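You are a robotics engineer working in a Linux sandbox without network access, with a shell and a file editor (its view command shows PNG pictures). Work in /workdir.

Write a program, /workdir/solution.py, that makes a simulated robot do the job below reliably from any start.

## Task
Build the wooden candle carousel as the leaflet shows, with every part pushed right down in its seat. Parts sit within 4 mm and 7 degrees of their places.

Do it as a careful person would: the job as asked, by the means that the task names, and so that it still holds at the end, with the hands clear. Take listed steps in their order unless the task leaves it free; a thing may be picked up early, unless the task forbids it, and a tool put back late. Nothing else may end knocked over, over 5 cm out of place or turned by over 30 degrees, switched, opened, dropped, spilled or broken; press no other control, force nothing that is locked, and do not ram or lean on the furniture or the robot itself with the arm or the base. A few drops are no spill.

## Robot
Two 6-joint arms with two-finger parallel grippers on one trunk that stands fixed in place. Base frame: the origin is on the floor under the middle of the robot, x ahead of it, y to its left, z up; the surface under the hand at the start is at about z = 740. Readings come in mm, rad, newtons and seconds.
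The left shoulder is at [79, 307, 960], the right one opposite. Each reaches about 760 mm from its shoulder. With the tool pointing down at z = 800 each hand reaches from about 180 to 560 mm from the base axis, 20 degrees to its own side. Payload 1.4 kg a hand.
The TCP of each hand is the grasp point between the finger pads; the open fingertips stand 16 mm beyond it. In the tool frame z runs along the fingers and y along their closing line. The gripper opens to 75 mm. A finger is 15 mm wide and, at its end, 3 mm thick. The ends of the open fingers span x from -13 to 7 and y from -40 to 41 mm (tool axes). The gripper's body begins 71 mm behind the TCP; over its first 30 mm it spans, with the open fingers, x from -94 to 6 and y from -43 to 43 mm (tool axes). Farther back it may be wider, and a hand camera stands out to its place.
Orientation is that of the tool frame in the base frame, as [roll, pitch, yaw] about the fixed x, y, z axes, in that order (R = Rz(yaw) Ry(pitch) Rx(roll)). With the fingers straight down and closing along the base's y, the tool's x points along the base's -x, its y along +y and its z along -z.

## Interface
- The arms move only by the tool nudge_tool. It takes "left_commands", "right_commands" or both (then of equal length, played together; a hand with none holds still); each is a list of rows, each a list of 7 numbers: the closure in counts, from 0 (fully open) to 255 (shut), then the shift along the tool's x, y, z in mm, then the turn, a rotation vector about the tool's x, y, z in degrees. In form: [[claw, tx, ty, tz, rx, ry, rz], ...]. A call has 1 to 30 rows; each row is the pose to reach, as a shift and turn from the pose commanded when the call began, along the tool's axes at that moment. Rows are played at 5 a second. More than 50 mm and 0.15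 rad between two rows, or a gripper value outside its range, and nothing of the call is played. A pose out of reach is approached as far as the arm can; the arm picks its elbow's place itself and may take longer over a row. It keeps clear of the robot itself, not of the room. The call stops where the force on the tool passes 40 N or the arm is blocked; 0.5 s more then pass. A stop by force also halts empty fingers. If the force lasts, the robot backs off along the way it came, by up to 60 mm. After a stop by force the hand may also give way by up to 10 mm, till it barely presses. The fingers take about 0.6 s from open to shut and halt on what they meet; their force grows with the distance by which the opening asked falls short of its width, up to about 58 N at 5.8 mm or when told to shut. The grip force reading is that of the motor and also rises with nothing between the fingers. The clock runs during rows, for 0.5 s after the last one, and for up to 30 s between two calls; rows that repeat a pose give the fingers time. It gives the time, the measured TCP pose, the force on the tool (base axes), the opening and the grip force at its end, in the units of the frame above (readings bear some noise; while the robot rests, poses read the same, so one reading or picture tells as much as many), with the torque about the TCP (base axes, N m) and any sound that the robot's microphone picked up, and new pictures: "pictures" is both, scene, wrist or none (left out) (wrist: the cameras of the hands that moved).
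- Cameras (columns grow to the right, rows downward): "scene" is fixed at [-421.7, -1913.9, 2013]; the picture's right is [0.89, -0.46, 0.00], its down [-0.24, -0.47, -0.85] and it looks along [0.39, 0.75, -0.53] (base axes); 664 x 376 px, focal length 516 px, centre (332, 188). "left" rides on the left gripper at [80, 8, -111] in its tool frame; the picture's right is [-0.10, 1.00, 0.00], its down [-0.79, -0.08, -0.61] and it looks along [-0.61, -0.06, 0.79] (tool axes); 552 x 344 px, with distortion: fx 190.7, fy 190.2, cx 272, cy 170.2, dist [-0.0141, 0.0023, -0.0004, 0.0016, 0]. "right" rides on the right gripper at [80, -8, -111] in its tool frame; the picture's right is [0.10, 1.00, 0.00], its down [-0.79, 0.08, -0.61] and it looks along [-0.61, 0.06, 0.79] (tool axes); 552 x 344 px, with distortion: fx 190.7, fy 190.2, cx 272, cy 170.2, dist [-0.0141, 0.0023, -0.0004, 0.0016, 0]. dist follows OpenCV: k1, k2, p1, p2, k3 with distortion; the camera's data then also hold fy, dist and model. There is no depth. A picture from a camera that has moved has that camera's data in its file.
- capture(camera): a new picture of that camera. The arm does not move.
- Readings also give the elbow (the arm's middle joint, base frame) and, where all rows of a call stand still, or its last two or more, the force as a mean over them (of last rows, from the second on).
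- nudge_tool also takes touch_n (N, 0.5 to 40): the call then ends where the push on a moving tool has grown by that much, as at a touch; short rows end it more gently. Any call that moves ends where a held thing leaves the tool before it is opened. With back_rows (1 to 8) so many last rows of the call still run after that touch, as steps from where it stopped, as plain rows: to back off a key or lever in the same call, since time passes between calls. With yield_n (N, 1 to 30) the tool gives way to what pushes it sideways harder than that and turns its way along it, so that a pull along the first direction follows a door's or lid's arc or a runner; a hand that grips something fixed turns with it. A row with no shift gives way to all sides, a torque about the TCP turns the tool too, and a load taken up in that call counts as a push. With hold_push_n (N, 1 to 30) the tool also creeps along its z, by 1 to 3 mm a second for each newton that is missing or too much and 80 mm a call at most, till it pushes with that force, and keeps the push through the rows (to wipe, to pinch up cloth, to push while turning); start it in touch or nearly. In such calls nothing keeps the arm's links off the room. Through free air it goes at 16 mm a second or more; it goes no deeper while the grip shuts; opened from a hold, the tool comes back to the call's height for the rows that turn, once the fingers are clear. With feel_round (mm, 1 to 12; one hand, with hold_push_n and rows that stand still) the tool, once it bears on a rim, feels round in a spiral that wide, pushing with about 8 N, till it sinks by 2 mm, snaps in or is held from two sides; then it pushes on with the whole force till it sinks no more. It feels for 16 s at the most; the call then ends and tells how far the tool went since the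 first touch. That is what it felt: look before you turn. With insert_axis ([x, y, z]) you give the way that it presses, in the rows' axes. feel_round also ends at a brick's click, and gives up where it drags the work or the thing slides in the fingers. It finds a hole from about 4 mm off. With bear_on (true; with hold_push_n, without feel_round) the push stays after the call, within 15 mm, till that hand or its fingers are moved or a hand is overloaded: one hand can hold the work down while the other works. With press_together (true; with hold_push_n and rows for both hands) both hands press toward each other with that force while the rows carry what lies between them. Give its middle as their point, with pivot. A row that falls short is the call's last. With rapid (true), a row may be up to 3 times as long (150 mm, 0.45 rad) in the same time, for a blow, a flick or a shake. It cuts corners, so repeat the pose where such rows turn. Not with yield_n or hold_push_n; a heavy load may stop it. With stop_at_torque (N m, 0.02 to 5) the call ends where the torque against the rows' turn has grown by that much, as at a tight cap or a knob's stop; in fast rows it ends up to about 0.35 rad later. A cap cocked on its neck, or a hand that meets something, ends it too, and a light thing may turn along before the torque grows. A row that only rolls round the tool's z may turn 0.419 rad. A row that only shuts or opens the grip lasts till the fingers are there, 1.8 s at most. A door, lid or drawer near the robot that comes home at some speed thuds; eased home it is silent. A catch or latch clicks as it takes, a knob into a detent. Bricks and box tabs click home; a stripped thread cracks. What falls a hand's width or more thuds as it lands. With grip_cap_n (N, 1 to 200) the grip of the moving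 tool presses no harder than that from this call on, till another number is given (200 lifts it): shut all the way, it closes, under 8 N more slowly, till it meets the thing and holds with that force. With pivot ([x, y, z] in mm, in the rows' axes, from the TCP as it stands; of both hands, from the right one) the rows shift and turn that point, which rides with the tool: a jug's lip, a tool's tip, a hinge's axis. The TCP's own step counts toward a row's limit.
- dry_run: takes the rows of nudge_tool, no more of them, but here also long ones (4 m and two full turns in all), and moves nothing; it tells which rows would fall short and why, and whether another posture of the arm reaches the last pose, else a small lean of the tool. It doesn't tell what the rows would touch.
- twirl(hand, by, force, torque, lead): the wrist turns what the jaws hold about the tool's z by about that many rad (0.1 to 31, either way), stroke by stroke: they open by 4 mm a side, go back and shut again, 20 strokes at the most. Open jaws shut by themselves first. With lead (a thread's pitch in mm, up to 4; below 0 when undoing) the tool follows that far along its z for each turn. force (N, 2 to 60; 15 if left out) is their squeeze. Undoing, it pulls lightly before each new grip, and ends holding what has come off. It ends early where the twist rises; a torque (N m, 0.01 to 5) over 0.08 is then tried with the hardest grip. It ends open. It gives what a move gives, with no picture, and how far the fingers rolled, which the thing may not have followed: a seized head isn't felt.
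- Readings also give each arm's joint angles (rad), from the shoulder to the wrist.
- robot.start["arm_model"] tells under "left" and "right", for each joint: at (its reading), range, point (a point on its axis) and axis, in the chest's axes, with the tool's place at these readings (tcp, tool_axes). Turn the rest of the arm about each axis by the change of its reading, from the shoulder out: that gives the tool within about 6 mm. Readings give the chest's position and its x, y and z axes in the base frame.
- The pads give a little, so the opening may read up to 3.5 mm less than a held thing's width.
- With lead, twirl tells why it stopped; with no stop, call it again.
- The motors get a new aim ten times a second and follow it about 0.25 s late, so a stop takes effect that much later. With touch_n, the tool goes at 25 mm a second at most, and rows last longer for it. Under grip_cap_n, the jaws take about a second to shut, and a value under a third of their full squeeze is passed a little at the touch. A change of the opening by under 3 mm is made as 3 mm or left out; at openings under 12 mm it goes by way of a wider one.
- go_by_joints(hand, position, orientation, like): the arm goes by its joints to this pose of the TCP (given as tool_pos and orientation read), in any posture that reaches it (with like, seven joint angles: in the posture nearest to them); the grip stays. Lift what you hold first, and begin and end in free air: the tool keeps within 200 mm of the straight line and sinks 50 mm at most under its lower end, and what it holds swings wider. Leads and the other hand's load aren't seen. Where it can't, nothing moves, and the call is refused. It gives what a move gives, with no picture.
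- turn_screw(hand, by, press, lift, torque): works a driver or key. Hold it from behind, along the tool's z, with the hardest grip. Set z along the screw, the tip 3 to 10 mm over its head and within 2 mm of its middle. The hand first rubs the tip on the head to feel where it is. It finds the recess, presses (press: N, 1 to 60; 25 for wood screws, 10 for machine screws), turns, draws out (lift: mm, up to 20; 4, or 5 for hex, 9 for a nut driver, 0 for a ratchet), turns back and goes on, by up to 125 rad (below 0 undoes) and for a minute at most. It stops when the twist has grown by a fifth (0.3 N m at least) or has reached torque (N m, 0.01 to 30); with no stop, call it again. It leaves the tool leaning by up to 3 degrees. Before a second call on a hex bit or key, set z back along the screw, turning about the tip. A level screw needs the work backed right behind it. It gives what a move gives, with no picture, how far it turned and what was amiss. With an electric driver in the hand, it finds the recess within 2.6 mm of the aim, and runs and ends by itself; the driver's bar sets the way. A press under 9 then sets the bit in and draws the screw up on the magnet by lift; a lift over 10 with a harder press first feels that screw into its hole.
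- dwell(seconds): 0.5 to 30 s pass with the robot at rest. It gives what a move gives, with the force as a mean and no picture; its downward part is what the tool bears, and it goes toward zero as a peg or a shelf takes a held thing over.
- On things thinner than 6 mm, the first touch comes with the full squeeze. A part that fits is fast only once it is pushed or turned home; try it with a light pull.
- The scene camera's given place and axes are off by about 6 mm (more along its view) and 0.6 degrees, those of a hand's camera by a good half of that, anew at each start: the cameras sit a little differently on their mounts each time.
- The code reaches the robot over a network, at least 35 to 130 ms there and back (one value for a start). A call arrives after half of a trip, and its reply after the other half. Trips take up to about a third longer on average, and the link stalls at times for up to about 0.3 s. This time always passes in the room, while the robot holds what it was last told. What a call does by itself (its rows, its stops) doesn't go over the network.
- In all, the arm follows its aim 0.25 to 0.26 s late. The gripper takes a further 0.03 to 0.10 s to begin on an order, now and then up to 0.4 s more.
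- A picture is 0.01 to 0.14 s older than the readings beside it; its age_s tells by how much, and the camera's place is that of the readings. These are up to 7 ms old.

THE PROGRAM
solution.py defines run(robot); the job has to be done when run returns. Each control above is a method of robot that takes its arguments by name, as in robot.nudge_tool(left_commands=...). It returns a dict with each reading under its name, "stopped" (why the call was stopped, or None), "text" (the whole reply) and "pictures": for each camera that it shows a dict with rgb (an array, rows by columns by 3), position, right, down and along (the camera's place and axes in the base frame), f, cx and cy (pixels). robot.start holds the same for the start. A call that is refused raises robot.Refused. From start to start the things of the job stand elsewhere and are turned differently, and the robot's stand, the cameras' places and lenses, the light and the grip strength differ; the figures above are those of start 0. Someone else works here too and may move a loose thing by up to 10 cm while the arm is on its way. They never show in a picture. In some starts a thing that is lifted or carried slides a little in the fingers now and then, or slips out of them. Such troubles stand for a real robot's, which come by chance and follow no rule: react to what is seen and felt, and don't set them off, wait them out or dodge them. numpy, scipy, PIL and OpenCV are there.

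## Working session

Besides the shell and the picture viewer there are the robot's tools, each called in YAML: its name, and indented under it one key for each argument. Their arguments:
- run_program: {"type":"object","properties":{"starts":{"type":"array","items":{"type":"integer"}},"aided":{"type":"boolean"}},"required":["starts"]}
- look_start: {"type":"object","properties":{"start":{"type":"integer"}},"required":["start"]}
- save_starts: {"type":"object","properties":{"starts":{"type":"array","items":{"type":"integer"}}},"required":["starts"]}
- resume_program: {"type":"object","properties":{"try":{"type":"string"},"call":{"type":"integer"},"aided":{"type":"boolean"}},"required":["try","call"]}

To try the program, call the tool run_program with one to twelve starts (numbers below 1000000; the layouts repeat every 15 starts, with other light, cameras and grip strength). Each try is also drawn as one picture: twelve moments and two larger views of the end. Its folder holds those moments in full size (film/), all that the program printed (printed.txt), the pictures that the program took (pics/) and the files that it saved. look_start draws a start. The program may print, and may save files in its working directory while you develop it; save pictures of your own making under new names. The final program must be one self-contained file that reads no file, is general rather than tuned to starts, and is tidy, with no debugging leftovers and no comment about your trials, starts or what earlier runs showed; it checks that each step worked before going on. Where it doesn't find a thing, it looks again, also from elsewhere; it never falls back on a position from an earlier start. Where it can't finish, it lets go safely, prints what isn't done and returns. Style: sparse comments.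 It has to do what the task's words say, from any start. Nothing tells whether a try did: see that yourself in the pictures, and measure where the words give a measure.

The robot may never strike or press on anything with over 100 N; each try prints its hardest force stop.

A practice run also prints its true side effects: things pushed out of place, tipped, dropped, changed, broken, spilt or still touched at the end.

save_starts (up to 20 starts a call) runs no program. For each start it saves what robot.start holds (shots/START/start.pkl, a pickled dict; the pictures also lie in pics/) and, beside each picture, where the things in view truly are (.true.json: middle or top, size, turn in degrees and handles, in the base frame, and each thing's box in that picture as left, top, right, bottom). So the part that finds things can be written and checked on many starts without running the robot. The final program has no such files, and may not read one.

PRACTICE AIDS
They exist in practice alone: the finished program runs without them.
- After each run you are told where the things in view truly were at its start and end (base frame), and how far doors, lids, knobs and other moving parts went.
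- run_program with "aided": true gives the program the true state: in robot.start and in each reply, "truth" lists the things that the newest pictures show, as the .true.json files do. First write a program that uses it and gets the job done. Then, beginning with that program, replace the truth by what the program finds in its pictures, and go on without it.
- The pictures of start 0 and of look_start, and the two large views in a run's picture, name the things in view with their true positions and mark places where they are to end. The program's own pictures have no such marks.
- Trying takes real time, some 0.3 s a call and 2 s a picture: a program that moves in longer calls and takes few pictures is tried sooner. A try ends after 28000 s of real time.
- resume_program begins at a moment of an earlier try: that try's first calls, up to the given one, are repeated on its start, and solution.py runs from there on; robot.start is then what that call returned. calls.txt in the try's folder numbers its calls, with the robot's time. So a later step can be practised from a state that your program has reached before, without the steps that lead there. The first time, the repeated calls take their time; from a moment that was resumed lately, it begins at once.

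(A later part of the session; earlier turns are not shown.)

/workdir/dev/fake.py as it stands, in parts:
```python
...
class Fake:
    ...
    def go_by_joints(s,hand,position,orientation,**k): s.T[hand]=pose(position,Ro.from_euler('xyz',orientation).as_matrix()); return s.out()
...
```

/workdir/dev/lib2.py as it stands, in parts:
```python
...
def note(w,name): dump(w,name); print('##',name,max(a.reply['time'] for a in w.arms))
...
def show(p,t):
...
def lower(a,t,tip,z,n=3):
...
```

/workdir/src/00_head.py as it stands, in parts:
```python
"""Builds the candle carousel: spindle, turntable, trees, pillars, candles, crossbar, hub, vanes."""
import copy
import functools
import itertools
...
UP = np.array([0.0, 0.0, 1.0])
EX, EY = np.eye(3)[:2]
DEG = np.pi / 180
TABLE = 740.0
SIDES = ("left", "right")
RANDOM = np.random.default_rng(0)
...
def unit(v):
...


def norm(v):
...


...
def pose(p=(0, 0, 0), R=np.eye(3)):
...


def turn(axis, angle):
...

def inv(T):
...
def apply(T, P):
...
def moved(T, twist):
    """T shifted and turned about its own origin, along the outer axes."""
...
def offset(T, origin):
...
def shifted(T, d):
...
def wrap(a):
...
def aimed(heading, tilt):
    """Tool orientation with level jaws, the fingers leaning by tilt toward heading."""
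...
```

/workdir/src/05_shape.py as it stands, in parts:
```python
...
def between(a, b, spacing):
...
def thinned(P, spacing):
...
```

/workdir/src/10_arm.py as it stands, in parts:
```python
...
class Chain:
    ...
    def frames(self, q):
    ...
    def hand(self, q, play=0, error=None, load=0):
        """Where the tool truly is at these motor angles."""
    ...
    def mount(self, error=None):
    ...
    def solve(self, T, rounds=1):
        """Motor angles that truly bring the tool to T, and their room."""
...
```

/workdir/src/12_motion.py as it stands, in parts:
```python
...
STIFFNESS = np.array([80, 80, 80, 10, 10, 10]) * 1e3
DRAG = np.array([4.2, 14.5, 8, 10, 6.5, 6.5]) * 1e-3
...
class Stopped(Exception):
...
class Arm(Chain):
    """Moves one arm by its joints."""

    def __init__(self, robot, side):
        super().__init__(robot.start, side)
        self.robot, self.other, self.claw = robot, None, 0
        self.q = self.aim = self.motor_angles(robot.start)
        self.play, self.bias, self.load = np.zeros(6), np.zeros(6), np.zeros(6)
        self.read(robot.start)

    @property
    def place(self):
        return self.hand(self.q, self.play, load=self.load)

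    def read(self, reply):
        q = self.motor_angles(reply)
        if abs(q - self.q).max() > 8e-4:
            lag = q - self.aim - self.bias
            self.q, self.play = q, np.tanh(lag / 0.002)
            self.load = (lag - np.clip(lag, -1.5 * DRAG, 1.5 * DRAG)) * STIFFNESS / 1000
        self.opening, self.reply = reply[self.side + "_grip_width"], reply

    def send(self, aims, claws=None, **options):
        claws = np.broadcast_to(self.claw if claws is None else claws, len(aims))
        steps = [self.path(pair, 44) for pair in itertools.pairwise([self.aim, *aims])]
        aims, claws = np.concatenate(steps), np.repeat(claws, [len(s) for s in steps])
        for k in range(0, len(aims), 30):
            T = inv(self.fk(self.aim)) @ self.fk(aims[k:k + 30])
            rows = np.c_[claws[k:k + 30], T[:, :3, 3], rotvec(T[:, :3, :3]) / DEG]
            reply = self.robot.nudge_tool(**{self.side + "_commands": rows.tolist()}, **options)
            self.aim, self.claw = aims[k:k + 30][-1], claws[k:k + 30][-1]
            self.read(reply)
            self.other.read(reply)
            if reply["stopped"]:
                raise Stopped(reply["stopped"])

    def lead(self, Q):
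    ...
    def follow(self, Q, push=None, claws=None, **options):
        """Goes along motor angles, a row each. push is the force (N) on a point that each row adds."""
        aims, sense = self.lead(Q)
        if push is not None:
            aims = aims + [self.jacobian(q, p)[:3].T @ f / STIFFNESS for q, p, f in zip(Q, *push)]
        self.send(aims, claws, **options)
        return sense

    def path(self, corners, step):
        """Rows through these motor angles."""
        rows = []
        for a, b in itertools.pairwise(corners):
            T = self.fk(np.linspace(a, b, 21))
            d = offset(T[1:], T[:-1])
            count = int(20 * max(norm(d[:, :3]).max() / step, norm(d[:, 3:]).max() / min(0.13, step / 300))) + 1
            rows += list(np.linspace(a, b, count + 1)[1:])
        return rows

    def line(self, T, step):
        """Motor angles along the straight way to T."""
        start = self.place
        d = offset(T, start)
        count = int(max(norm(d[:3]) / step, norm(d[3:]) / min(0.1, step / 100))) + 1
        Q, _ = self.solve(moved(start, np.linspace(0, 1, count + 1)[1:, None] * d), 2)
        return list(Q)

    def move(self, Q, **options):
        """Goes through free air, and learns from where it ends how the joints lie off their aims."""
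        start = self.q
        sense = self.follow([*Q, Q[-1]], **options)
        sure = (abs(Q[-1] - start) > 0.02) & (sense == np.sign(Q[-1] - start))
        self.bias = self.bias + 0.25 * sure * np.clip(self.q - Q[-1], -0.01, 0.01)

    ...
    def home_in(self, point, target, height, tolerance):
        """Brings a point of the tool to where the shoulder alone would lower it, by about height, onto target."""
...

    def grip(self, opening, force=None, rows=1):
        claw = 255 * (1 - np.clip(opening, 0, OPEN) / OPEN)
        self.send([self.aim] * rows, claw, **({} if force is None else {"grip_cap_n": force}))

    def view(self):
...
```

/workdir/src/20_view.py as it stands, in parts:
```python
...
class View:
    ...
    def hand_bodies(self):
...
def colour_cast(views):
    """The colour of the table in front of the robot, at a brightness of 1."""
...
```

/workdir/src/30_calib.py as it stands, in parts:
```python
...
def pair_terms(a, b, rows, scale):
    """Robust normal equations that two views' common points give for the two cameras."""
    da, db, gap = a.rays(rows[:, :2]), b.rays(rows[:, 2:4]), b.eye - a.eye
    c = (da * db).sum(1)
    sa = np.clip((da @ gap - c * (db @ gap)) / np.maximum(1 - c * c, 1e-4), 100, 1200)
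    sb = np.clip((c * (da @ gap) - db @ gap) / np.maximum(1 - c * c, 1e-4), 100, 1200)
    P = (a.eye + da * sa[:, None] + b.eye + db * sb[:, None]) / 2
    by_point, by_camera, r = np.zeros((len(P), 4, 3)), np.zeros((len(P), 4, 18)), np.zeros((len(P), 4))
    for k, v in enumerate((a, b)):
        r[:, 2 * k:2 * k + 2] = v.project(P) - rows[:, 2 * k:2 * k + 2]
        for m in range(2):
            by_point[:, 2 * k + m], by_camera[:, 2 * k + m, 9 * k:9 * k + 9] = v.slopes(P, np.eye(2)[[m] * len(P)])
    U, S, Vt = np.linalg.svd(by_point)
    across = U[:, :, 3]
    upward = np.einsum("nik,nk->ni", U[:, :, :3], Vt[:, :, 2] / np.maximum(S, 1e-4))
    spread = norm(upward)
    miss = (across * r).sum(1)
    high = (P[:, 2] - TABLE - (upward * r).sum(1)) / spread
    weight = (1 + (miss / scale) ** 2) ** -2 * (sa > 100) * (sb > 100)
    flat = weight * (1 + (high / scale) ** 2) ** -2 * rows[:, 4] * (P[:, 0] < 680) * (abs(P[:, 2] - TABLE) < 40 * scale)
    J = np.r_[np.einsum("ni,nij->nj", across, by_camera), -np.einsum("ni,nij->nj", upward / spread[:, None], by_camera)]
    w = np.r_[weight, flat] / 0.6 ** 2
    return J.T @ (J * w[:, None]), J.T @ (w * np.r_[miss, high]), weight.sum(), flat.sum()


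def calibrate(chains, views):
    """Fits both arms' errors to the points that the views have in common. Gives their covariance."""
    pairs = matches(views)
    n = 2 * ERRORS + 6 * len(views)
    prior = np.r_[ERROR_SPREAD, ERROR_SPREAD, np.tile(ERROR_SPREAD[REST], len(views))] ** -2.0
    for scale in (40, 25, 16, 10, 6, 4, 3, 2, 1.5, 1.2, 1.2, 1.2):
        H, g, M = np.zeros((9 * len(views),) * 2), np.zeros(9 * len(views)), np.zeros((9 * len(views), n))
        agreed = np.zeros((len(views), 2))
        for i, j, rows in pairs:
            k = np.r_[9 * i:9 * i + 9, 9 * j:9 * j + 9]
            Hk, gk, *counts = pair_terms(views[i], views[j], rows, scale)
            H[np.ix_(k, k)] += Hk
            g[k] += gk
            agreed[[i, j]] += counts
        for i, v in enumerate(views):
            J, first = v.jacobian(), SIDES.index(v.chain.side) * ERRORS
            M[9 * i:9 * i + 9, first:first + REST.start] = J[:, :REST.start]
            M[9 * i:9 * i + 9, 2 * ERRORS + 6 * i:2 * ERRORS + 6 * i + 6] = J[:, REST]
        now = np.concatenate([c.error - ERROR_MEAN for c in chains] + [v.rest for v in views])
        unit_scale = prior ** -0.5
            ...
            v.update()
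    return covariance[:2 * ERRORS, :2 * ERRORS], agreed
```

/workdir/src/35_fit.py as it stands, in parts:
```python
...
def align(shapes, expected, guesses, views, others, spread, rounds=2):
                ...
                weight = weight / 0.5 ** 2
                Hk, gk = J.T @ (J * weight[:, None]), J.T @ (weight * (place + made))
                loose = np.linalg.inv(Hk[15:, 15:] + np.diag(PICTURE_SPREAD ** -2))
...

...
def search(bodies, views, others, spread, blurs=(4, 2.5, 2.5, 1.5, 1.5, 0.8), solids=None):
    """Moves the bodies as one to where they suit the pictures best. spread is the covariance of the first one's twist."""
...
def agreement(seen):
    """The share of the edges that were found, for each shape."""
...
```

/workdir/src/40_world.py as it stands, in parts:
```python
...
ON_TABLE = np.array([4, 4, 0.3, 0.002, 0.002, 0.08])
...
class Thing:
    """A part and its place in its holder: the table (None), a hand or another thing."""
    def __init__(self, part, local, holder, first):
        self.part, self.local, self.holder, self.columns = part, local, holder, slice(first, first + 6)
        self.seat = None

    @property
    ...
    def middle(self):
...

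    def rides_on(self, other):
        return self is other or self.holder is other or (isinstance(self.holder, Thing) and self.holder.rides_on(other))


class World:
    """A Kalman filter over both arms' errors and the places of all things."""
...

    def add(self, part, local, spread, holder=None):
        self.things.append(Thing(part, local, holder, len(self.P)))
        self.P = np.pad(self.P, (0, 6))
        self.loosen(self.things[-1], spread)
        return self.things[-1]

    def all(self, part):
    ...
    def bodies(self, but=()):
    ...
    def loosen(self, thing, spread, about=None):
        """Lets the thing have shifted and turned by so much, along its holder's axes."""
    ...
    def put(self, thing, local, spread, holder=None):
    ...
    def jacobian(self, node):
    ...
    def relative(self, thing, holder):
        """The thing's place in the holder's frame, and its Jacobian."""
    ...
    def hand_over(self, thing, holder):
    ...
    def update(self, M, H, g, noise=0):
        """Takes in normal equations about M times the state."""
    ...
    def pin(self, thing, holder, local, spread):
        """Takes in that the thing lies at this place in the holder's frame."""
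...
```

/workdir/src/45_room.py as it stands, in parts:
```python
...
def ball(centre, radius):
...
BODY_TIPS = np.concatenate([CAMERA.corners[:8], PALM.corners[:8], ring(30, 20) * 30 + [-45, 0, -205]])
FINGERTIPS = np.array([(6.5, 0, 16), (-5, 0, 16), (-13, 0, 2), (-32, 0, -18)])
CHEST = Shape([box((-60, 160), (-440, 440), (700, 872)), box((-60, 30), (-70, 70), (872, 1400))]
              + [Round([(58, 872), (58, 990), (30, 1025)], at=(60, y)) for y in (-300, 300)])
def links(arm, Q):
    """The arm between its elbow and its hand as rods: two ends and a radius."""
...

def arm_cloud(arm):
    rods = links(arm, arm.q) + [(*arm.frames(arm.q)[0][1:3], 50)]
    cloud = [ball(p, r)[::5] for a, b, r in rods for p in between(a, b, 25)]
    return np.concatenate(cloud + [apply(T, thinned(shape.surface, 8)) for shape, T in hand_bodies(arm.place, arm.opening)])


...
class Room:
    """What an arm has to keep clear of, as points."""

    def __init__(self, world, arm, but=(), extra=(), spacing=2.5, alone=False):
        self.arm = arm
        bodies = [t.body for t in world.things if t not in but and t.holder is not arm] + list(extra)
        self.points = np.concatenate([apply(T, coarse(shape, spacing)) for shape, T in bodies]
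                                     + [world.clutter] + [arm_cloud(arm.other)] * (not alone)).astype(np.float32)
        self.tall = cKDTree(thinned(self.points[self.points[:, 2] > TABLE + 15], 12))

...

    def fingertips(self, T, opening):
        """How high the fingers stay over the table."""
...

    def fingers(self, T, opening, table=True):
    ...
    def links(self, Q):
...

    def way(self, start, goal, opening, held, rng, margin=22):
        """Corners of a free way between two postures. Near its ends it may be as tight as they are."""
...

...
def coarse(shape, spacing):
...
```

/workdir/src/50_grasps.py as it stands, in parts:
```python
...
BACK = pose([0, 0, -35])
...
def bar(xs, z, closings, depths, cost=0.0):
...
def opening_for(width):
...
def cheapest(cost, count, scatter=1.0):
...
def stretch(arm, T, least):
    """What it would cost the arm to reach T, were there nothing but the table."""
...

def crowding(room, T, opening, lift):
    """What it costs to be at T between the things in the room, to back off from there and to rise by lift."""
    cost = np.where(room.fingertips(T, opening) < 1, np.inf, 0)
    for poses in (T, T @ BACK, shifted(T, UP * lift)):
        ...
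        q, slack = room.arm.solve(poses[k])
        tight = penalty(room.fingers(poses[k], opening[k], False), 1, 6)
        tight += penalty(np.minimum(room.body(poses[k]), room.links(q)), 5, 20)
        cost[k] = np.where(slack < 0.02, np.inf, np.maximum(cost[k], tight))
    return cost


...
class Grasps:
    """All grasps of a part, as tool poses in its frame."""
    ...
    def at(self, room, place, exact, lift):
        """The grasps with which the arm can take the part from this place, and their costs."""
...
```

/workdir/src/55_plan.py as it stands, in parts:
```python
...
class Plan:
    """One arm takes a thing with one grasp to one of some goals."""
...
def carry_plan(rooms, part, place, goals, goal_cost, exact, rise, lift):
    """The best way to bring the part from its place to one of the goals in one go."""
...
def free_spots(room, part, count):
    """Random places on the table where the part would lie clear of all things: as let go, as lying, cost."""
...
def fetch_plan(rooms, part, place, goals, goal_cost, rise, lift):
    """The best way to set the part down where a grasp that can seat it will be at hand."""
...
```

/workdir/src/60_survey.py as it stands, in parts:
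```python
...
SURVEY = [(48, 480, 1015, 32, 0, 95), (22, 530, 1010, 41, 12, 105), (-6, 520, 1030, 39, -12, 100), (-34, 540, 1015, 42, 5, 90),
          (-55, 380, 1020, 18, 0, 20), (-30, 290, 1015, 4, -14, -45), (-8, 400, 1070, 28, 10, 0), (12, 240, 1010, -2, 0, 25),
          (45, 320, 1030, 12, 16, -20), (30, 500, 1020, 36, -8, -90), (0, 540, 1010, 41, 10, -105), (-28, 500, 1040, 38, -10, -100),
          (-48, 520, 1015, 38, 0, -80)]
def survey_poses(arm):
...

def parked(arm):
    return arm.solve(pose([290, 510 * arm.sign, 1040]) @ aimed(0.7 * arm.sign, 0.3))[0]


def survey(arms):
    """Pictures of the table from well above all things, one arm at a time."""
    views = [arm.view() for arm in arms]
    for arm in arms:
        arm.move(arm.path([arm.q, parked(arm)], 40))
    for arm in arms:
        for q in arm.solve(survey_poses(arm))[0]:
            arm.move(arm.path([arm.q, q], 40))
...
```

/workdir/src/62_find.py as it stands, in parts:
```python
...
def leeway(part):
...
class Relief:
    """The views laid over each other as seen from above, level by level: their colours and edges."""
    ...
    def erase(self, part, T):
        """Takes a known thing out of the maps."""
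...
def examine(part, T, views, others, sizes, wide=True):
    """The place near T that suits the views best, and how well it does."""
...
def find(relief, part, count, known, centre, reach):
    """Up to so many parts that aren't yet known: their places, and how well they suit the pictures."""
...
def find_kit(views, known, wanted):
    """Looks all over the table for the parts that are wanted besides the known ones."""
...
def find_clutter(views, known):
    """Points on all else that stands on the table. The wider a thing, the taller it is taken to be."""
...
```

```bash
cd /workdir; grep -hE "TREE|PILLAR|CANDLE|hover|touch|slid|upright|down|seen|SEATED|seated|held|pre" runs/020_start7/printed.txt | cut -c1-110 | head -24; grep -hE "PILLAR|CANDLE|hover|touch|slid|upright|down|seen|SEATED|seated|held|pre" runs/021_start7/printed.txt | cut -c1-110 | sed -n '1,13p;27,39p'; cat runs/014_start7/printed.txt | cut -c1-110 | tail -22;  tail -22 runs/027_start7/printed.txt | cut -c1-120
```

```text
TREE 35
pre tree 0.58 d0.4,0.0
held tree 0.49 d0.7,0.9
hover tree 0.51 d0.4,0.7 turn 0.62 d0.4,0.7
   hover 0.4 4s [ 0.7 -0.   5.7] lean [9.1 0.1] Fz 0.9 w 20.0
   touch [-2.   0.2 -0.5] lean [10.1  0.1] Fz 3.4 w 20.0
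   slid [-0.   0.5 -0.8] lean [10.   0.4] Fz 6.2 w 20.0
   upright [-0.5 -1.2 -4.7] lean [0.2 0.2] Fz 3.7 w 20.0
  down [ -1.5  -1.2 -10.3] lean [0.5 0.8] Fz 7.1 w 20.0
  seen [ -2.1  -0.6 -10.9] lean [0.2 0.8] Fz 7.1 w 20.0
seated tree 0.55 d1.1,1.4 turn 0.44 d0.1,0.1
SEATED [-17.9 -29.5  -0.9] lean [ 0.4 -0.9]
TREE 27
pre tree 0.58 d1.0,0.0
held tree 0.41 d1.1,0.2
hover tree 0.38 d1.0,1.2 turn 0.62 d0.1,0.5
   hover 0.1 2s [ 1.3 -0.3  6.2] lean [ 9.4 -0.6] Fz -0.7 w 24.0
   touch [-1.6 -0.9 -1. ] lean [10.5 -0.6] Fz 3.4 w 24.0
   slid [-0.2 -1.7 -2.1] lean [10.2 -0.7] Fz 5.1 w 24.0
   upright [-1.1 -0.1 -5.8] lean [ 1.  -0.5] Fz -0.5 w 24.0
  down [ -1.8  -1.1 -10.8] lean [ 0.8 -0.2] Fz 6.2 w 24.0
  seen [ -1.9  -1.1 -11. ] lean [ 0.6 -0.3] Fz 6.2 w 24.0
seated tree 0.51 d1.3,0.8 turn 0.34 d0.0,0.1
SEATED [-17.8  30.2  -1.1] lean [-0.6  0.3]
PILLAR 78
pre pill 0.48 d2.5,0.0 rack 0.78 d0.2,0.0
held pill 0.47 d2.9,3.0
hover pill 0.45 d0.7,0.7 base 0.72 d0.4,0.3
   hover 0.3 2s [-2.4  2.6  5.6] lean [ 8.2 -0.4] Fz -1.2 w 16.4
   touch [-1.3  0.5  0.8] lean [8.1 0.3] Fz 3.5 w 16.4
   slid [ 0.7 -3.3 -6.4] lean [8.2 0.9] Fz -0.4 w 16.4
   upright [ 1.4 -6.1 -7.7] lean [-0.   1.4] Fz 7.3 w 16.4
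  down [  1.2   0.5 -12.5] lean [-0.3 -0.2] Fz 10.0 w 16.4
  seen [  1.1   1.8 -13. ] lean [ 0.  -0.4] Fz 0.0 w 16.4
seated pill 0.55 d1.2,1.2 base 0.59 d0.2,0.0
SEATED [78.4  2.   6.4] lean [-0.   0.7]
PILLAR 95
held cand 0.83 d1.3,1.5
hover cand 0.62 d1.0,1.2 base 0.63 d0.3,0.1
   hover 0.5 1s [-1.7  3.2  5.4] lean [ 9.  -1.1] Fz -0.6 w 12.8
   touch [-1.3  0.8  0.4] lean [ 9.3 -0.4] Fz 2.3 w 12.8
   slid [-0.5  2.1 -1.9] lean [ 9.6 -0.1] Fz 0.3 w 12.8
   upright [ 0.1  2.1 -3.9] lean [ 0.2 -0.5] Fz 2.5 w 12.8
  down [  1.1   1.6 -10.9] lean [-0.2 -0.4] Fz 14.3 w 12.8
  seen [ -0.1   2.5 -11. ] lean [-0.2 -0.1] Fz -0.3 w 12.8
seated cand 0.69 d1.1,0.3 base 0.65 d0.0,0.0
SEATED [ 48.7 -55.8  19.4] lean [-0.1 -0.4]
CANDLE 52
pre cand 0.86 d0.6,0.0 rack 0.78 d0.1,0.0
held cand 0.83 d1.7,1.4
z-6 [ 0.3  5.  34.8] F [1.2 0.2 4.6] lag [ 0 27 24 14 -5  5] tau [  4 173 198  79  -1   0]
z-9 [ 0.4  4.1 25.4] F [0.7 0.4 2. ] lag [ 0 14 14 32 -5  5] tau [-12  86 102  48   7   0]
z-12 [ 1.3  3.9 23.9] F [3.7 0.3 0.9] lag [ 1  5 16 45 -4  6] tau [ 21  68 163 102 -13   7]
z-16 [ 0.3  3.2 18.9] F [1.2 0.6 2.1] lag [-1 18 12 30  0  5] tau [-16  97 126  64  10   0]
z-20 [ 0.9  2.1 13.8] F [-0.3  0.8  0.9] lag [ 0 17 10 40 -5  5] tau [-33  48  42  24  12  -1]
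z-24 [ 0.5  2.  10.2] F [-0.3 -0.3  0.4] lag [-1 13 11 29 -5 -1] tau [11 27 17 12 -5  0]
z-28 [0.4 2.  7.9] F [ 1.2 -0.2  1.3] lag [ 0  7 16 20 -4  4] tau [ 18  64  90  48 -10   4]
z-31 [1.2 1.9 4.6] F [ 0.2 -0.2  3.1] lag [ 0 17 19 16  0 -1] tau [  3 106 101  31   0   6]
F5 [2.7 1.5 4.2] F [2.2 0.7 2.5] lag [ 2  6 23 72 -1  5] tau [ -3 119 172  88   4  -7]
F10 [ 3.5 -0.3  3.5] F [2.2 1.3 6.9] lag [  4  29  45 131   2   3] tau [-27 283 326 145  14  -6]
F15 [ 5.4 -3.1  2.4] F [ 2.3  0.7 13.6] lag [  3  54  64 168   6   0] tau [ -3 518 540 213   1  -2]
F20 [ 6.2 -5.1  0.3] F [-0.3 -1.  17.4] lag [  4  85  80 227   7  -3] tau [ 35 641 573 200 -10   2]
F10 [3.8 0.1 3.8] F [ 0.5 -0.2  7.4] lag [  1  31  43 114   0   1] tau [ 12 282 272 104  -2   0]
F0 [1.2 1.6 4.3] F [-1.   0.  -1.2] lag [ 0 -3 -7  3 -7  5] tau [ -9 -46 -68 -30   1   2]
pull2 [0.1 1.8 4.4] F [ 1.5  0.7 -0.8] lag [  0 -12  -9 -10  -8   1] tau [-14 -15  29  27   7  -2]
pull4 [0.1 2.6 6.1] F [-1.1  0.  -2.9] lag [  0 -21 -19 -42  -5   1] tau [  -9 -123 -143  -65    1   -1]
F5 [ 2.5 -0.6  4.1] F [2.4 0.5 6.9] lag [ 1 21 32 65  2 -2] tau [  3 265 309 127  -2   0]
F0 [0.8 0.2 4.4] F [1.8 0.4 2.2] lag [  0  -2   1 -11  -6   5] tau [  0  81 123  51   3  -2]
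seated spindle 0.66/342 d[-0.1 -0.  -0.2  0.2 -0.   0. ] base 0.56/438 d[ 0.  -0.2  0.  -0.   0.  -0. ]
[[ 0.1  0.6]
 [-0.1  0.1]
 [57.   4.2]]
## w0.pkl 511.1
direct right c2.6 w24 at [27.  0. 19.] tilt 30->30 to [ 442. -199.  881.]
## w1.pkl 511.1
pre cros 0.86 d2.4,0.1
 at grasp [ 0.4  0.5 -0.9  0.1  0.9  0. ]
 width 23.2 of 24.0
held cros 0.81 d1.4,0.6
 in hand [-0.  -0.1 -1.1  0.5  0.8  0.3]
hover cros 0.81 d0.3,0.1 spin 0.29 d0.1,0.2 pill 0.00 d0.1,0.0 pill 0.66 d0.1,0.2
over cros 0.83 d0.2,0.0 spin 0.44 d0.0,0.0 pill 0.00 d0.0,0.0 pill 0.48 d0.1,0.1
 over spindle 0.6 [ 0.5 -2.6  2.8] [2.1 0.8 0.4]
 on spindle [-1.  -1.4 -8. ] 0.6677110795241719
pegs cros 0.86 d0.4,0.1 spin 0.85 d0.1,0.4 pill 0.00 d0.1,0.0 pill 0.58 d0.2,0.1
  over pegs [0.5 0.3 4.4] [-0.5  0.   9.6] 0.0
  near peg [-1.3 -0.1 -5.6] [-1.9 -0.3 -0.4] 0.8
  level [-1.2 -2.7 -9.3] [ -1.6  -2.9 -10.2] 2.7
  down [ -0.7  -1.3 -16.4] [  0.7  -1.4 -16.5] 11.5
  eased [ -0.1  -1.5 -16.7] [  1.3  -1.6 -16.4] 0.7
seated cros 0.67 d0.5,0.7 base 0.67 d0.2,0.0
SEATED [  0.8   0.2 140.1] lean [0.2 0.3]
yaw 0.28018162978854805
## w2.pkl 571.0
```

```bash
cd /workdir; 
cat > src/64_move.py <<'E'


# ---------------------------------------------------------------- moving about

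VANTAGES = (55, 45), (20, 65), (80, 15), (0, 45), (45, 0), (15, 15)


class Trouble(Exception):
    """Something isn't as planned, and the step has to be planned anew."""


class Mover:
    """Moves one arm at a time between the things, while the other one is parked."""

    def __init__(self, arms, world):
        self.arms, self.world = arms, world

    def held(self, arm):
        return next((t for t in self.world.things if t.holder is arm), None)

    def rooms(self, but=()):
        return [Room(self.world, arm, but) for arm in self.arms]

    def go(self, arm, q):
        way = Room(self.world, arm, spacing=5).way(arm.q, q, arm.opening, self.held(arm))
        if way is None:
            raise Trouble("no free way")
        arm.move(arm.path(way, 32))

    def park(self, arm):
        if norm(arm.q - parked(arm)) > 0.12:
            self.go(arm, parked(arm))

    def travel(self, arm, T):
        q, slack = arm.solve(T, 2)
        if slack < 0.01:
            raise Trouble("out of reach")
        self.park(arm.other)
        self.go(arm, q)

    def vantage(self, arm, T, opening):
        """A free pose behind and above T."""
        poses = np.array([shifted(T @ pose([0, 0, -back]), UP * up) for back, up in VANTAGES])
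        Q, slack = arm.solve(poses)
        room = Room(self.world, arm, spacing=5)
        gaps = np.minimum(*(room.gaps(Q, width, self.held(arm)) for width in (arm.opening, opening)))
        return poses[np.argmax(np.minimum(gaps, 15) - 99 * (slack < 0.05))]

    def viewpoint(self, arm, point, bearing, floor):
        """A free pose, no lower than floor, from which the hand's camera sees the point past the fingers."""
        n = 8000
        heading = np.arctan2(*(point - arm.points[0])[1::-1]) + bearing + RANDOM.normal(0, 0.3, n)
        slope, distance = RANDOM.uniform(0.5, 1.4, n), RANDOM.uniform(170, 480, n)
        T = (aimed(heading + RANDOM.normal(0, 0.35, n), RANDOM.uniform(-0.4, 1.1, n))
             @ turn(EX, RANDOM.normal(0, 0.3, n)) @ turn(UP, RANDOM.normal(0, 0.4, n)))
        ray = np.c_[np.cos(heading) * np.cos(slope), np.sin(heading) * np.cos(slope), -np.sin(slope)]
        T[:, :3, 3] = point - ray * distance[:, None] - T[:, :3, :3] @ arm.mount()[:3, 3]
        x, y, z = apply(inv(T @ arm.mount()), point).T
        Q, slack = arm.solve(T)
        good = (abs(x) < 0.7 * z) & (abs(y + 0.38 * z) < 0.14 * z) & (slack > 0.12) & (T[:, 2, 3] > floor) & (T[:, 2, 3] < 1150)
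        k = cheapest(np.where(good, distance / 100 + 2 * abs(slope - 1), np.inf), 40, 0.1)
        k = k[Room(self.world, arm, spacing=5).gaps(Q[k], arm.opening, self.held(arm)) > 20] if len(k) else k
        return T[k[0]] if len(k) else None

    def get_clear(self, arm):
        """Moves the hand a little, the way that leaves it most room."""
        room, held = Room(self.world, arm, spacing=5), self.held(arm)
        if room.gaps(arm.q[None], arm.opening, held)[0] < 12:
            back = -arm.place[:3, 2]
            ways = [arm.solve(shifted(arm.place, np.outer([4, 10, 20, 35], d))) for d in (UP, unit(UP + back), back)]
            merit = [room.gaps(Q, arm.opening, held).clip(max=12).sum() - 99 * (slack.min() < 0.01) for Q, slack in ways]
            if max(merit) > -99:
                arm.move(list(ways[np.argmax(merit)][0]))
E
cat > src/66_look.py <<'E'


# ---------------------------------------------------------------- keeping things in sight

IN_HAND = np.array([2.5, 0.5, 2.5, 0.05, 0.15, 0.05])
SWAY = {HUB: (3, 3, 1, 0.02, 0.02, 0.25), TURNTABLE: (0.7, 0.7, 0.7, 0.012, 0.012, 0.25), CROSSBAR: (3, 3, 0.5, 0.01, 0.01, 0.02),
        SPINDLE: (0, 0, 0, 0.012, 0.012, 0), PILLAR: (0, 0, 0, 0.015, 0.015, 0), VANE: (0.5, 0.5, 0.5, 0.02, 0.02, 0.04)}
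CLEARLY_SEEN = {VANE: 0.48, CROSSBAR: 0.48, HUB: 0.45}


def sway(thing):
    """How far a thing may shift and turn unnoticed in its holder, and about which of its points."""
    part = thing.part
    if isinstance(thing.holder, Arm):
        return IN_HAND, inv(thing.local)[:3, 3]
    if thing.holder is None:
        return (np.array([4, 4, 2.5, 0.15, 0.15, 0.07]) if part is VANE else leeway(part) * [1, 1, 1, 1, 1, part.turns or thing.lies]), part.middle
    return np.array(SWAY.get(part, (0.5, 0.5, 0.5, 0.02, 0.02, 0))), None


class Watcher(Mover):
    """Keeps the world in step with the pictures."""

    def rate(self, views, things):
        """The share of the things' edges that the views bear out, how many they show, and the fit."""
        _, seen, fit = self.world.fit(things, views)
        return agreement(seen.reshape(1, -1, 2))[0] * EASE.get(things[0].part, 1), seen[..., 0].sum(), fit

    def track(self, views, thing, spread, about, starts):
        """Searches about these places in its holder for one that suits the thing and its riders better."""
        world, arm = self.world, views[-1].chain
        group = [thing] + [t for t in world.things if t.holder is thing][:6]
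        best = self.rate(views, group)[0] + 0.04, thing.local, world.P.copy()
        world.loosen(thing, spread, about)
        for start in starts:
            thing.local = start
            J = np.kron(np.eye(2), arm.place[:3, :3]) @ world.relative(thing, arm)[1]
            T = search([t.body for t in group], views, world.bodies(group), J @ world.P @ J.T)
            thing.local = start @ inv(thing.place) @ T
            best = max(best, (self.rate(views, group)[0], thing.local, world.P), key=lambda b: b[0])
        _, thing.local, world.P = best

    def see(self, views, things):
        """Takes in the views. Gives, for each thing in sight, the share of its edges that they bear out."""
        scores = {}
        for thing in sorted(things, key=lambda t: (len(t.holders), -t.part.radius)):
            spread, about = sway(thing)
            restless = thing.seat is not None and thing.part in (HUB, TURNTABLE, SPINDLE, CROSSBAR)
            self.world.loosen(thing, spread * (0.3 if restless else 0.1), about)
            score, shown, fit = self.rate(views, [thing])
            if shown < 25 or any(scores.get(h, 1) < h.least for h in thing.holders):
                continue
            held = isinstance(thing.holder, Arm)
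            for wider, limit in ((1, 1 if held or restless else 0.5), (3, 0.4 * (held or restless) + 0.3 * (thing.holder is None))):
                if score < limit:
                    self.track(views, thing, spread * wider, about, [thing.local])
                    score, shown, fit = self.rate(views, [thing])
            if score > 0.25:
                self.world.update(*fit)
            if score > 0.25 or shown > 40:
                scores[thing] = score
        #D self.seen(views, scores)
        return scores

    def check(self, arm, point, focus=None, guides=None):
        """Looks at the guides or at all things about the point, and finds again what isn't there."""
        if guides is None:
            guides = [t for t in self.world.things if norm((t.middle - point)[:2]) < t.part.radius + 90]
        things = [t for t in self.world.things if t in guides or t is focus or t.holder is arm]
        views, posture = [arm.view()], [a.q for a in self.arms]
        scores = self.see(views, things)
        strict = CLEARLY_SEEN.get(focus and focus.part, 0.3) * bool(focus and focus.holder is None) / 0.22
        lost = [t for t in scores if scores[t] < t.least * max(strict * (t is focus), 1)]
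        gone = False
        for thing in lost:
            if thing.holder is not arm and thing in self.world.things:
                gone |= self.look_for(thing, list(views), [t for t in lost if t.holder is None])
                thing.least *= 0.6
        if gone or any(norm(a.q - q) > 0.01 for a, q in zip(self.arms, posture)):
            raise Trouble("a thing had to be looked for")
        return scores

    def view_of(self, point, k, floor):
        """A picture of the point from one of several sides."""
        arms = sorted(self.arms, key=lambda arm: norm(arm.points[0] - point))
        for arm in arms[::-1] if k % 3 == 0 else arms:
            T = self.viewpoint(arm, point, 0.6 * (-1) ** k, floor)
            if T is not None:
                with contextlib.suppress(Trouble):
                    self.travel(arm, T)
                    return arm.view()
        return self.arms[k % 2].view()

    def look_for(self, thing, views, unsure=(), reach=130, fallen=False):
        """Finds a thing that isn't where it was thought to be, or else forgets it. Tells whether it had moved."""
        world, part, centre = self.world, thing.part, thing.middle
        group = [t for t in world.things if t.rides_on(thing)]
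        floor = max(apply(t.place, t.part.corners)[:, 2].max() for t in group) + 50
        #D note("look for", part.name, centre)
        for k, enough in enumerate((0.58, 0.52, 0.45, 0.38)):
            if k:
                views.append(self.view_of(centre, k, max(floor, TABLE + 110)))
                scores = {} if fallen else self.see(views[-1:], thing.holders + [thing])
                for holder in thing.holders:
                    if scores.get(holder, 1) < holder.least:
                        return self.look_for(holder, views, unsure)
                if scores.get(thing, 0) > enough - 0.15 * bool(thing.holder):
                    return False
            if views and (thing.holder is None or k > 1):
                known = world.bodies(group + list(unsure))
                relief = Relief(views, centre[:2] - reach - part.radius, centre[:2] + reach + part.radius)
                for body in known:
                    relief.erase(*body)
                for T, score in find(relief, part, 1, known, centre, reach):
                    #D note("  found", k, round(score, 2), apply(T, part.middle))
                    if score > enough:
                        if len(group) > 1 and T[:3, 0] @ thing.place[:3, 0] < 0:
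                            T = T @ turn(UP, np.pi)
                        self.lay(thing, T)
                        self.see(views[-1:], group)
                        return True
        #D note("  forgotten")
        world.things = [t for t in world.things if t not in group]
        return True

    def lay(self, thing, T):
        """Takes in that the thing lies loose here."""
        world, (store, seats) = self.world, STORED.get(thing.part, (None, ()))
        thing.seat = None
        world.put(thing, T, sway(Thing(thing.part, T, None, 0))[0] * [1, 1, 0.6, 0.5, 0.5, 1])
        for holder in world.all(store):
            if T[2, 2] > 0.99 and any(norm((holder.place @ seat - T)[:3, 3]) < 4 for seat in seats):
                world.put(thing, inv(holder.place) @ T, SEATED * [1, 1, 1, 1, 1, thing.part.turns], holder)
        if len(world.clutter):
            near = cKDTree(apply(T, coarse(thing.part, 4))[:, :2]).query(world.clutter[:, :2], distance_upper_bound=15)[0] < 15
            world.clutter = world.clutter[~near | (world.clutter[:, 2] > TABLE + 45)]

    def take_stock(self, views):
        """Adds the parts of the kit that aren't yet known, and all else on the table as clutter."""
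        world = self.world
        for part, T, _ in find_kit(views, world.bodies(), {p: count - len(world.all(p)) for p, count in KIT.items()}):
            self.lay(world.add(part, T), T)
        world.clutter = find_clutter(views, world.bodies())

    def search_table(self):
        """Looks over the whole table once more, from other places."""
        views = []
        for arm in self.arms:
            poses = moved(survey_poses(arm), RANDOM.normal(size=(len(SURVEY), 6)) * [20, 20, 5, 0.05, 0.05, 0.15])
            Q, slack = arm.solve(poses)
            for T in poses[(slack > 0.05) & (Room(self.world, arm, spacing=5).gaps(Q, arm.opening, self.held(arm)) > 15)]:
                with contextlib.suppress(Trouble):
                    self.travel(arm, T)
                    views.append(arm.view())
        for thing in self.world.things[::-1]:
            if thing.holder is None and examine(*thing.body, views, self.world.bodies([thing]), leeway(thing.part))[1] < 0.25:
                self.world.things = [t for t in self.world.things if not t.rides_on(thing)]
        self.take_stock(views)
E
cat > src/70_handle.py <<'E'


# ---------------------------------------------------------------- handling

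GRIP = {TREE: 20, CANDLE: 25, VANE: 50}


def squared(thing, opening):
    """The thing's place in the hand once the pads have turned it to lie flat between them."""
    R, part, centre = thing.local[:3, :3], thing.part, inv(thing.local)[:3, 3]
    if part is VANE and centre[0] > 35 or part is HUB:
        return thing.local
    if part.turns in (1, 2) and part is not BASE:
        face = R[:, 2] if (10.4 < opening < 13.5 if part is VANE else opening < 18) else R[:, 1]
        before, after = face, EY * np.sign(face[1])
    else:
        before, after = R[:, 2], unit(R[:, 2] * [1, 0, 1])
    return turn(unit(np.cross(before, after)), np.arccos(np.clip(before @ after, -1, 1))) @ thing.local


class Handler(Watcher):
    """Takes things, sets them down and turns them."""

    def approach(self, arm, T, point, focus=None, opening=None):
        """Goes near T, and looks whether all is still as it was."""
        opening = arm.opening if opening is None else opening
        self.travel(arm, self.vantage(arm, T, opening))
        if abs(opening - arm.opening) > 1:
            arm.grip(opening)
        self.check(arm, point, focus)

    def grasp(self, plan, thing, force, rise=0):
        """Closes the fingers on the thing."""
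        arm, planned, opening = plan.arm, thing.place, opening_for(plan.width)
        #D note("grasp", thing.part.name, show(plan, thing))
        for near in (False, True):
            if near:
                self.travel(arm, thing.place @ plan.grasp @ BACK)
                self.check(arm, thing.middle, thing)
            else:
                self.approach(arm, planned @ plan.grasp @ BACK, thing.middle, thing, opening)
            T = thing.place @ plan.grasp
            if (norm(offset(thing.place, planned) * [1, 1, 1, 50, 50, 50]) > 15
                    or crowding(Room(self.world, arm, [thing]), T[None], np.array([opening - 1]), rise, 1.5)[0] == np.inf):
                raise Trouble("the grasp doesn't suit")
        for depth, step in ((-7, 12), (0, 3)):
            arm.move(arm.line(T @ pose([0, 0, depth]), step))
            arm.home_in(ORIGIN, apply(T, [0, 0, depth]), 0, 0.7)
        #D note("  at grasp", offset(inv(thing.place) @ arm.place, plan.grasp) * [1, 1, 1, 57, 57, 57])
        arm.grip(0, force, 6)
        #D note("  width", arm.opening, "of", round(plan.width, 1))
        if arm.opening < 0.5 * plan.width - 1.5 or arm.opening > plan.width + 7:
            self.let_go(arm, opening)
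            self.world.loosen(thing, *sway(thing))
            raise Trouble("the fingers missed")

    def let_go(self, arm, opening):
        arm.relax()
        arm.grip(opening, None, 2)
        arm.move(arm.line(arm.place @ BACK, 10))

    def take(self, plan, thing, rise):
        """Takes the thing, lifts it and sees how it lies in the hand."""
        arm, world = plan.arm, self.world
        self.grasp(plan, thing, GRIP.get(thing.part, 42), rise)
        world.hand_over(thing, arm)
        thing.seat, thing.width, thing.taken_from = None, arm.opening, thing.place
        as_it_lay = shifted(thing.local, -EY * apply(thing.local, plan.grasp[:3, 3])[1])
        thing.local = as_it_lay
        thing.local = squared(thing, arm.opening)
        askew = norm(offset(thing.local, as_it_lay)[3:])
        world.loosen(thing, [1, 0.3, 1, 0.04, 0.04, 0.04] + askew * np.array([3, 0, 3, 0.1, 0.3, 0.1]), plan.grasp[:3, 3])
        if rise:
            arm.move(arm.line(shifted(arm.place, UP * rise), 10))
        views = [arm.view()]
        if askew > 0.1:
            self.track(views, thing, *sway(thing), [thing.local, as_it_lay])
        score = self.see(views, [thing]).get(thing, 1)
        #D note("  in hand", offset(inv(thing.local), plan.grasp) * [1, 1, 1, 57, 57, 57], arm.opening)
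        if score < 0.25 or arm.opening < thing.width - 5:
            raise Trouble("the thing isn't in the hand as it should be")

    def goal_costs(self, arm, thing, goals, lift, least):
        """What it costs to bring the thing, as it lies in the hand, to each of the goals."""
        T = goals @ inv(thing.local)
        cost = stretch(arm, T, least)
        k = np.nonzero(np.isfinite(cost))[0]
        cost[k] += crowding(Room(self.world, arm), T[k], np.full(len(k), opening_for(thing.width)), lift, 1)
        return cost

    def set_down(self, arm, thing, wish=None):
        """Sets the thing on a free spot of the table, if it can on the one that the plan wishes."""
        part, world = thing.part, self.world
        spots = free_spots(Room(world, arm), part, 1500)
        as_held = turn(UP, RANDOM.uniform(-1, 1, len(spots[0]))) @ pose(R=thing.place[:3, :3]) @ pose(-part.middle)
        tips = np.r_[part.corners, apply(inv(thing.local), np.r_[FINGERTIPS + EY * 22, FINGERTIPS - EY * 22] + UP * 3)]
        as_held = shifted(as_held, apply(spots[1], part.middle) * [1, 1, 0] + UP * (TABLE + 1 - apply(as_held[0], tips)[:, 2].min()))
        let_go, lying, cost = (np.concatenate(c) for c in zip(spots, (as_held, as_held, spots[2] + 8)))
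        cost += norm((let_go - (wish.goal if wish else thing.place))[:, :2, 3]) / 80
        if wish:
            let_go, lying, cost = np.r_[[wish.goal], let_go], np.r_[[wish.lying], lying], np.r_[-4, cost]
        cost += self.goal_costs(arm, thing, let_go, 25, 0.03)
        if not np.isfinite(cost).any():
            raise Trouble("no place to set it down")
        let_go, lying = let_go[cost.argmin()], lying[cost.argmin()]
        #D note("set down", part.name, let_go[:3, 3], round(cost.min(), 1))
        self.approach(arm, shifted(let_go, UP * 25) @ inv(thing.local), let_go[:3, 3])
        self.travel(arm, shifted(let_go, UP * 25) @ inv(thing.local))
        T = let_go @ inv(thing.local)
        T = shifted(T, UP * max(0, 1 - Room.fingertips(T[None], opening_for(thing.width))[0]))
        arm.move(arm.line(shifted(T, UP * 5), 8))
        arm.lower(ORIGIN, T[2, 3] - 0.5, 3)
        self.lay(thing, shifted(lying, (thing.place - let_go)[:3, 3] * [1, 1, 0]))
        self.let_go(arm, opening_for(thing.width))
        self.check(arm, thing.middle, thing)

    def spin(self, wheel, handle, angle):
        """Turns the turntable or the hub, by as much of the angle as one swing allows."""
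        grasps, riders = Grasps(handle.part), [t for t in self.world.things if t.rides_on(wheel)]
        for swing in np.clip(angle, -1.3, 1.3) * np.array([1, 0.6, 0.3]):
            best, stages = Plan(), handle.place @ turn(UP, swing * np.array([0.33, 0.67, 1]))
            for room, bare in zip(self.rooms([handle]), self.rooms([handle] + riders)):
                k, cost = grasps.at(room, handle.place, False, 0)
                cost += np.where((abs(grasps.poses[k, 2, 1]) < 0.01) & (grasps.width[k] < 20), 0, np.inf)
                cost += stretch(room.arm, stages[:, None] @ grasps.poses[k], 0.05).max(0)
                some = cheapest(cost, 100)
                k, cost = k[some], cost[some]
                cost += np.max([crowding(bare, T @ grasps.poses[k], opening_for(grasps.width[k]), 0) for T in stages], 0)
                if len(k) and cost.min() < best.cost:
                    best = Plan(room.arm, grasps, k[cost.argmin()], stages[-1], 0, cost.min())
            if best.arm:
                break
        else:
            raise Trouble("no way to turn it")
        arm, before = best.arm, wheel.local
        self.grasp(best, handle, 15)
        turns = turn(UP, np.linspace(0, swing, int(abs(swing) / 0.08) + 2)[1:])
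        axis = pose(apply(handle.place, [0, 0, best.grasp[2, 3]]))
        arm.move(list(arm.solve(axis @ turns @ inv(axis) @ arm.place, 2)[0]))
        wheel.local = before @ turns[-1]
        self.let_go(arm, opening_for(best.width))
        self.world.loosen(wheel, [0, 0, 0, 0, 0, 0.1])
        views = [arm.view()]
        self.track(views, wheel, *sway(wheel), before @ turn(UP, swing * np.array([1, 0.6, 1.4, 0.2])))
        self.see(views, [handle] + riders)
        #D note("  spun", round(swing / DEG), offset(wheel.local, before) * [1, 1, 1, 57, 57, 57])
E
cat > src/75_seat.py <<'E'


# ---------------------------------------------------------------- seating

class Step:
    """A step of the leaflet: the seats of a part in its holder, how far it travels into them, and the last push (N)."""

    def __init__(self, part, holder, seats, depth, push, guides):
        self.part, self.holder, self.seats, self.depth, self.push, self.guides = part, holder, seats, depth, push, guides
        count = {CROSSBAR: 2, VANE: 1}.get(part, 36)
        self.turns = turn(UP, 2 * np.pi * np.arange(count) / count)


def sunk(holes, depth):
    return [hole @ pose(-UP * depth) for hole in holes]


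STEPS = [Step(SPINDLE, BASE, [pose(UP * 4.3)], 31.2, 7, [BASE]),
         Step(TURNTABLE, BASE, [pose(UP * 43.2)], 150, 4, [SPINDLE]),
         Step(TREE, TURNTABLE, sunk(TREE_HOLES, 8), 8, 6, [TURNTABLE, SPINDLE, TREE]),
         Step(PILLAR, BASE, sunk(PILLAR_HOLES, 14), 14, 8, [BASE]),
         Step(CANDLE, BASE, sunk(CUPS, 10.5), 10.5, 8, [BASE]),
         Step(CROSSBAR, BASE, [pose(UP * 140.4)], 53, 7, [SPINDLE, PILLAR]),
         Step(HUB, BASE, [pose(UP * 172)], 21.3, 5, [SPINDLE, CROSSBAR]),
         Step(VANE, HUB, VANE_HOLES, 14, 5, [HUB, VANE])]
PEGS = {SPINDLE: (0.15, 2, 3), TREE: (0.17, 1.6, 2), PILLAR: (0.15, 2.5, 3), CANDLE: (0.17, 2.5, 3)}  # lean, lead (mm), push (N)
TRIES = np.array([(0, 0), (0, 0), (1, 0), (-1, 0), (0, 1), (0, -1), (2, 0), (-2, 0)])


def towards(A, B, count):
    return list(moved(A, np.linspace(0, 1, count + 1)[1:, None] * offset(B, A)))


class Fitter(Handler):
    """Brings the thing in a hand into its seat."""

    def mounted(self, part):
        return [t for t in self.world.all(part) if t.seat is not None or part is BASE]

    def watch(self, arm, step):
        guides = [t for part in step.guides for t in self.mounted(part)]
        self.check(arm, None, None, guides)

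    def press(self, arm, thing, places, forces):
        """Leads the thing through these places, pushing with these forces."""
        places, forces = np.array([*places, places[-1]]), np.array([*forces, forces[-1]])
        Q, slack = arm.solve(places @ inv(thing.local), 2)
        if slack.min() < 0:
            raise Trouble("out of reach")
        arm.follow(Q, (apply(places, TIPS.get(thing.part, ORIGIN)), forces))

    def tried_off(self, arm, k):
        """Where the k-th try aims: the camera is least sure of how far off a thing is."""
        side = unit(arm.place[:3, 1] * [1, 1, 0])
        return TRIES[k] @ [np.cross(side, UP), side]

    def slip_in(self, arm, thing, step, goal):
        """Leans a peg so that its edge dips into the hole, slides it to the wall and stands it up."""
        angle, lead, push = PEGS[thing.part]

        def leaning(way, shift, by):
            return moved(shifted(goal(), UP * step.depth), np.r_[shift, np.cross(UP, way) * by])

        side = unit((goal() @ inv(thing.local))[:3, 1] * [1, 1, 0])
        T = np.array([leaning(s * side, UP * z - s * side * lead, angle) for s in (1, -1) for z in (5, -2)]) @ inv(thing.local)
        Q, slack = arm.solve(T)
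        room = Room(self.world, arm)
        merit = np.min([room.fingers(T, arm.opening) + 4, room.body(T), room.links(Q), 100 * slack], 0).reshape(2, 2).min(1)
        way = side * (1, -1)[merit.argmax()]
        angle *= 0.6 if merit.max() < 3 else 1
        for k in range(len(TRIES)):
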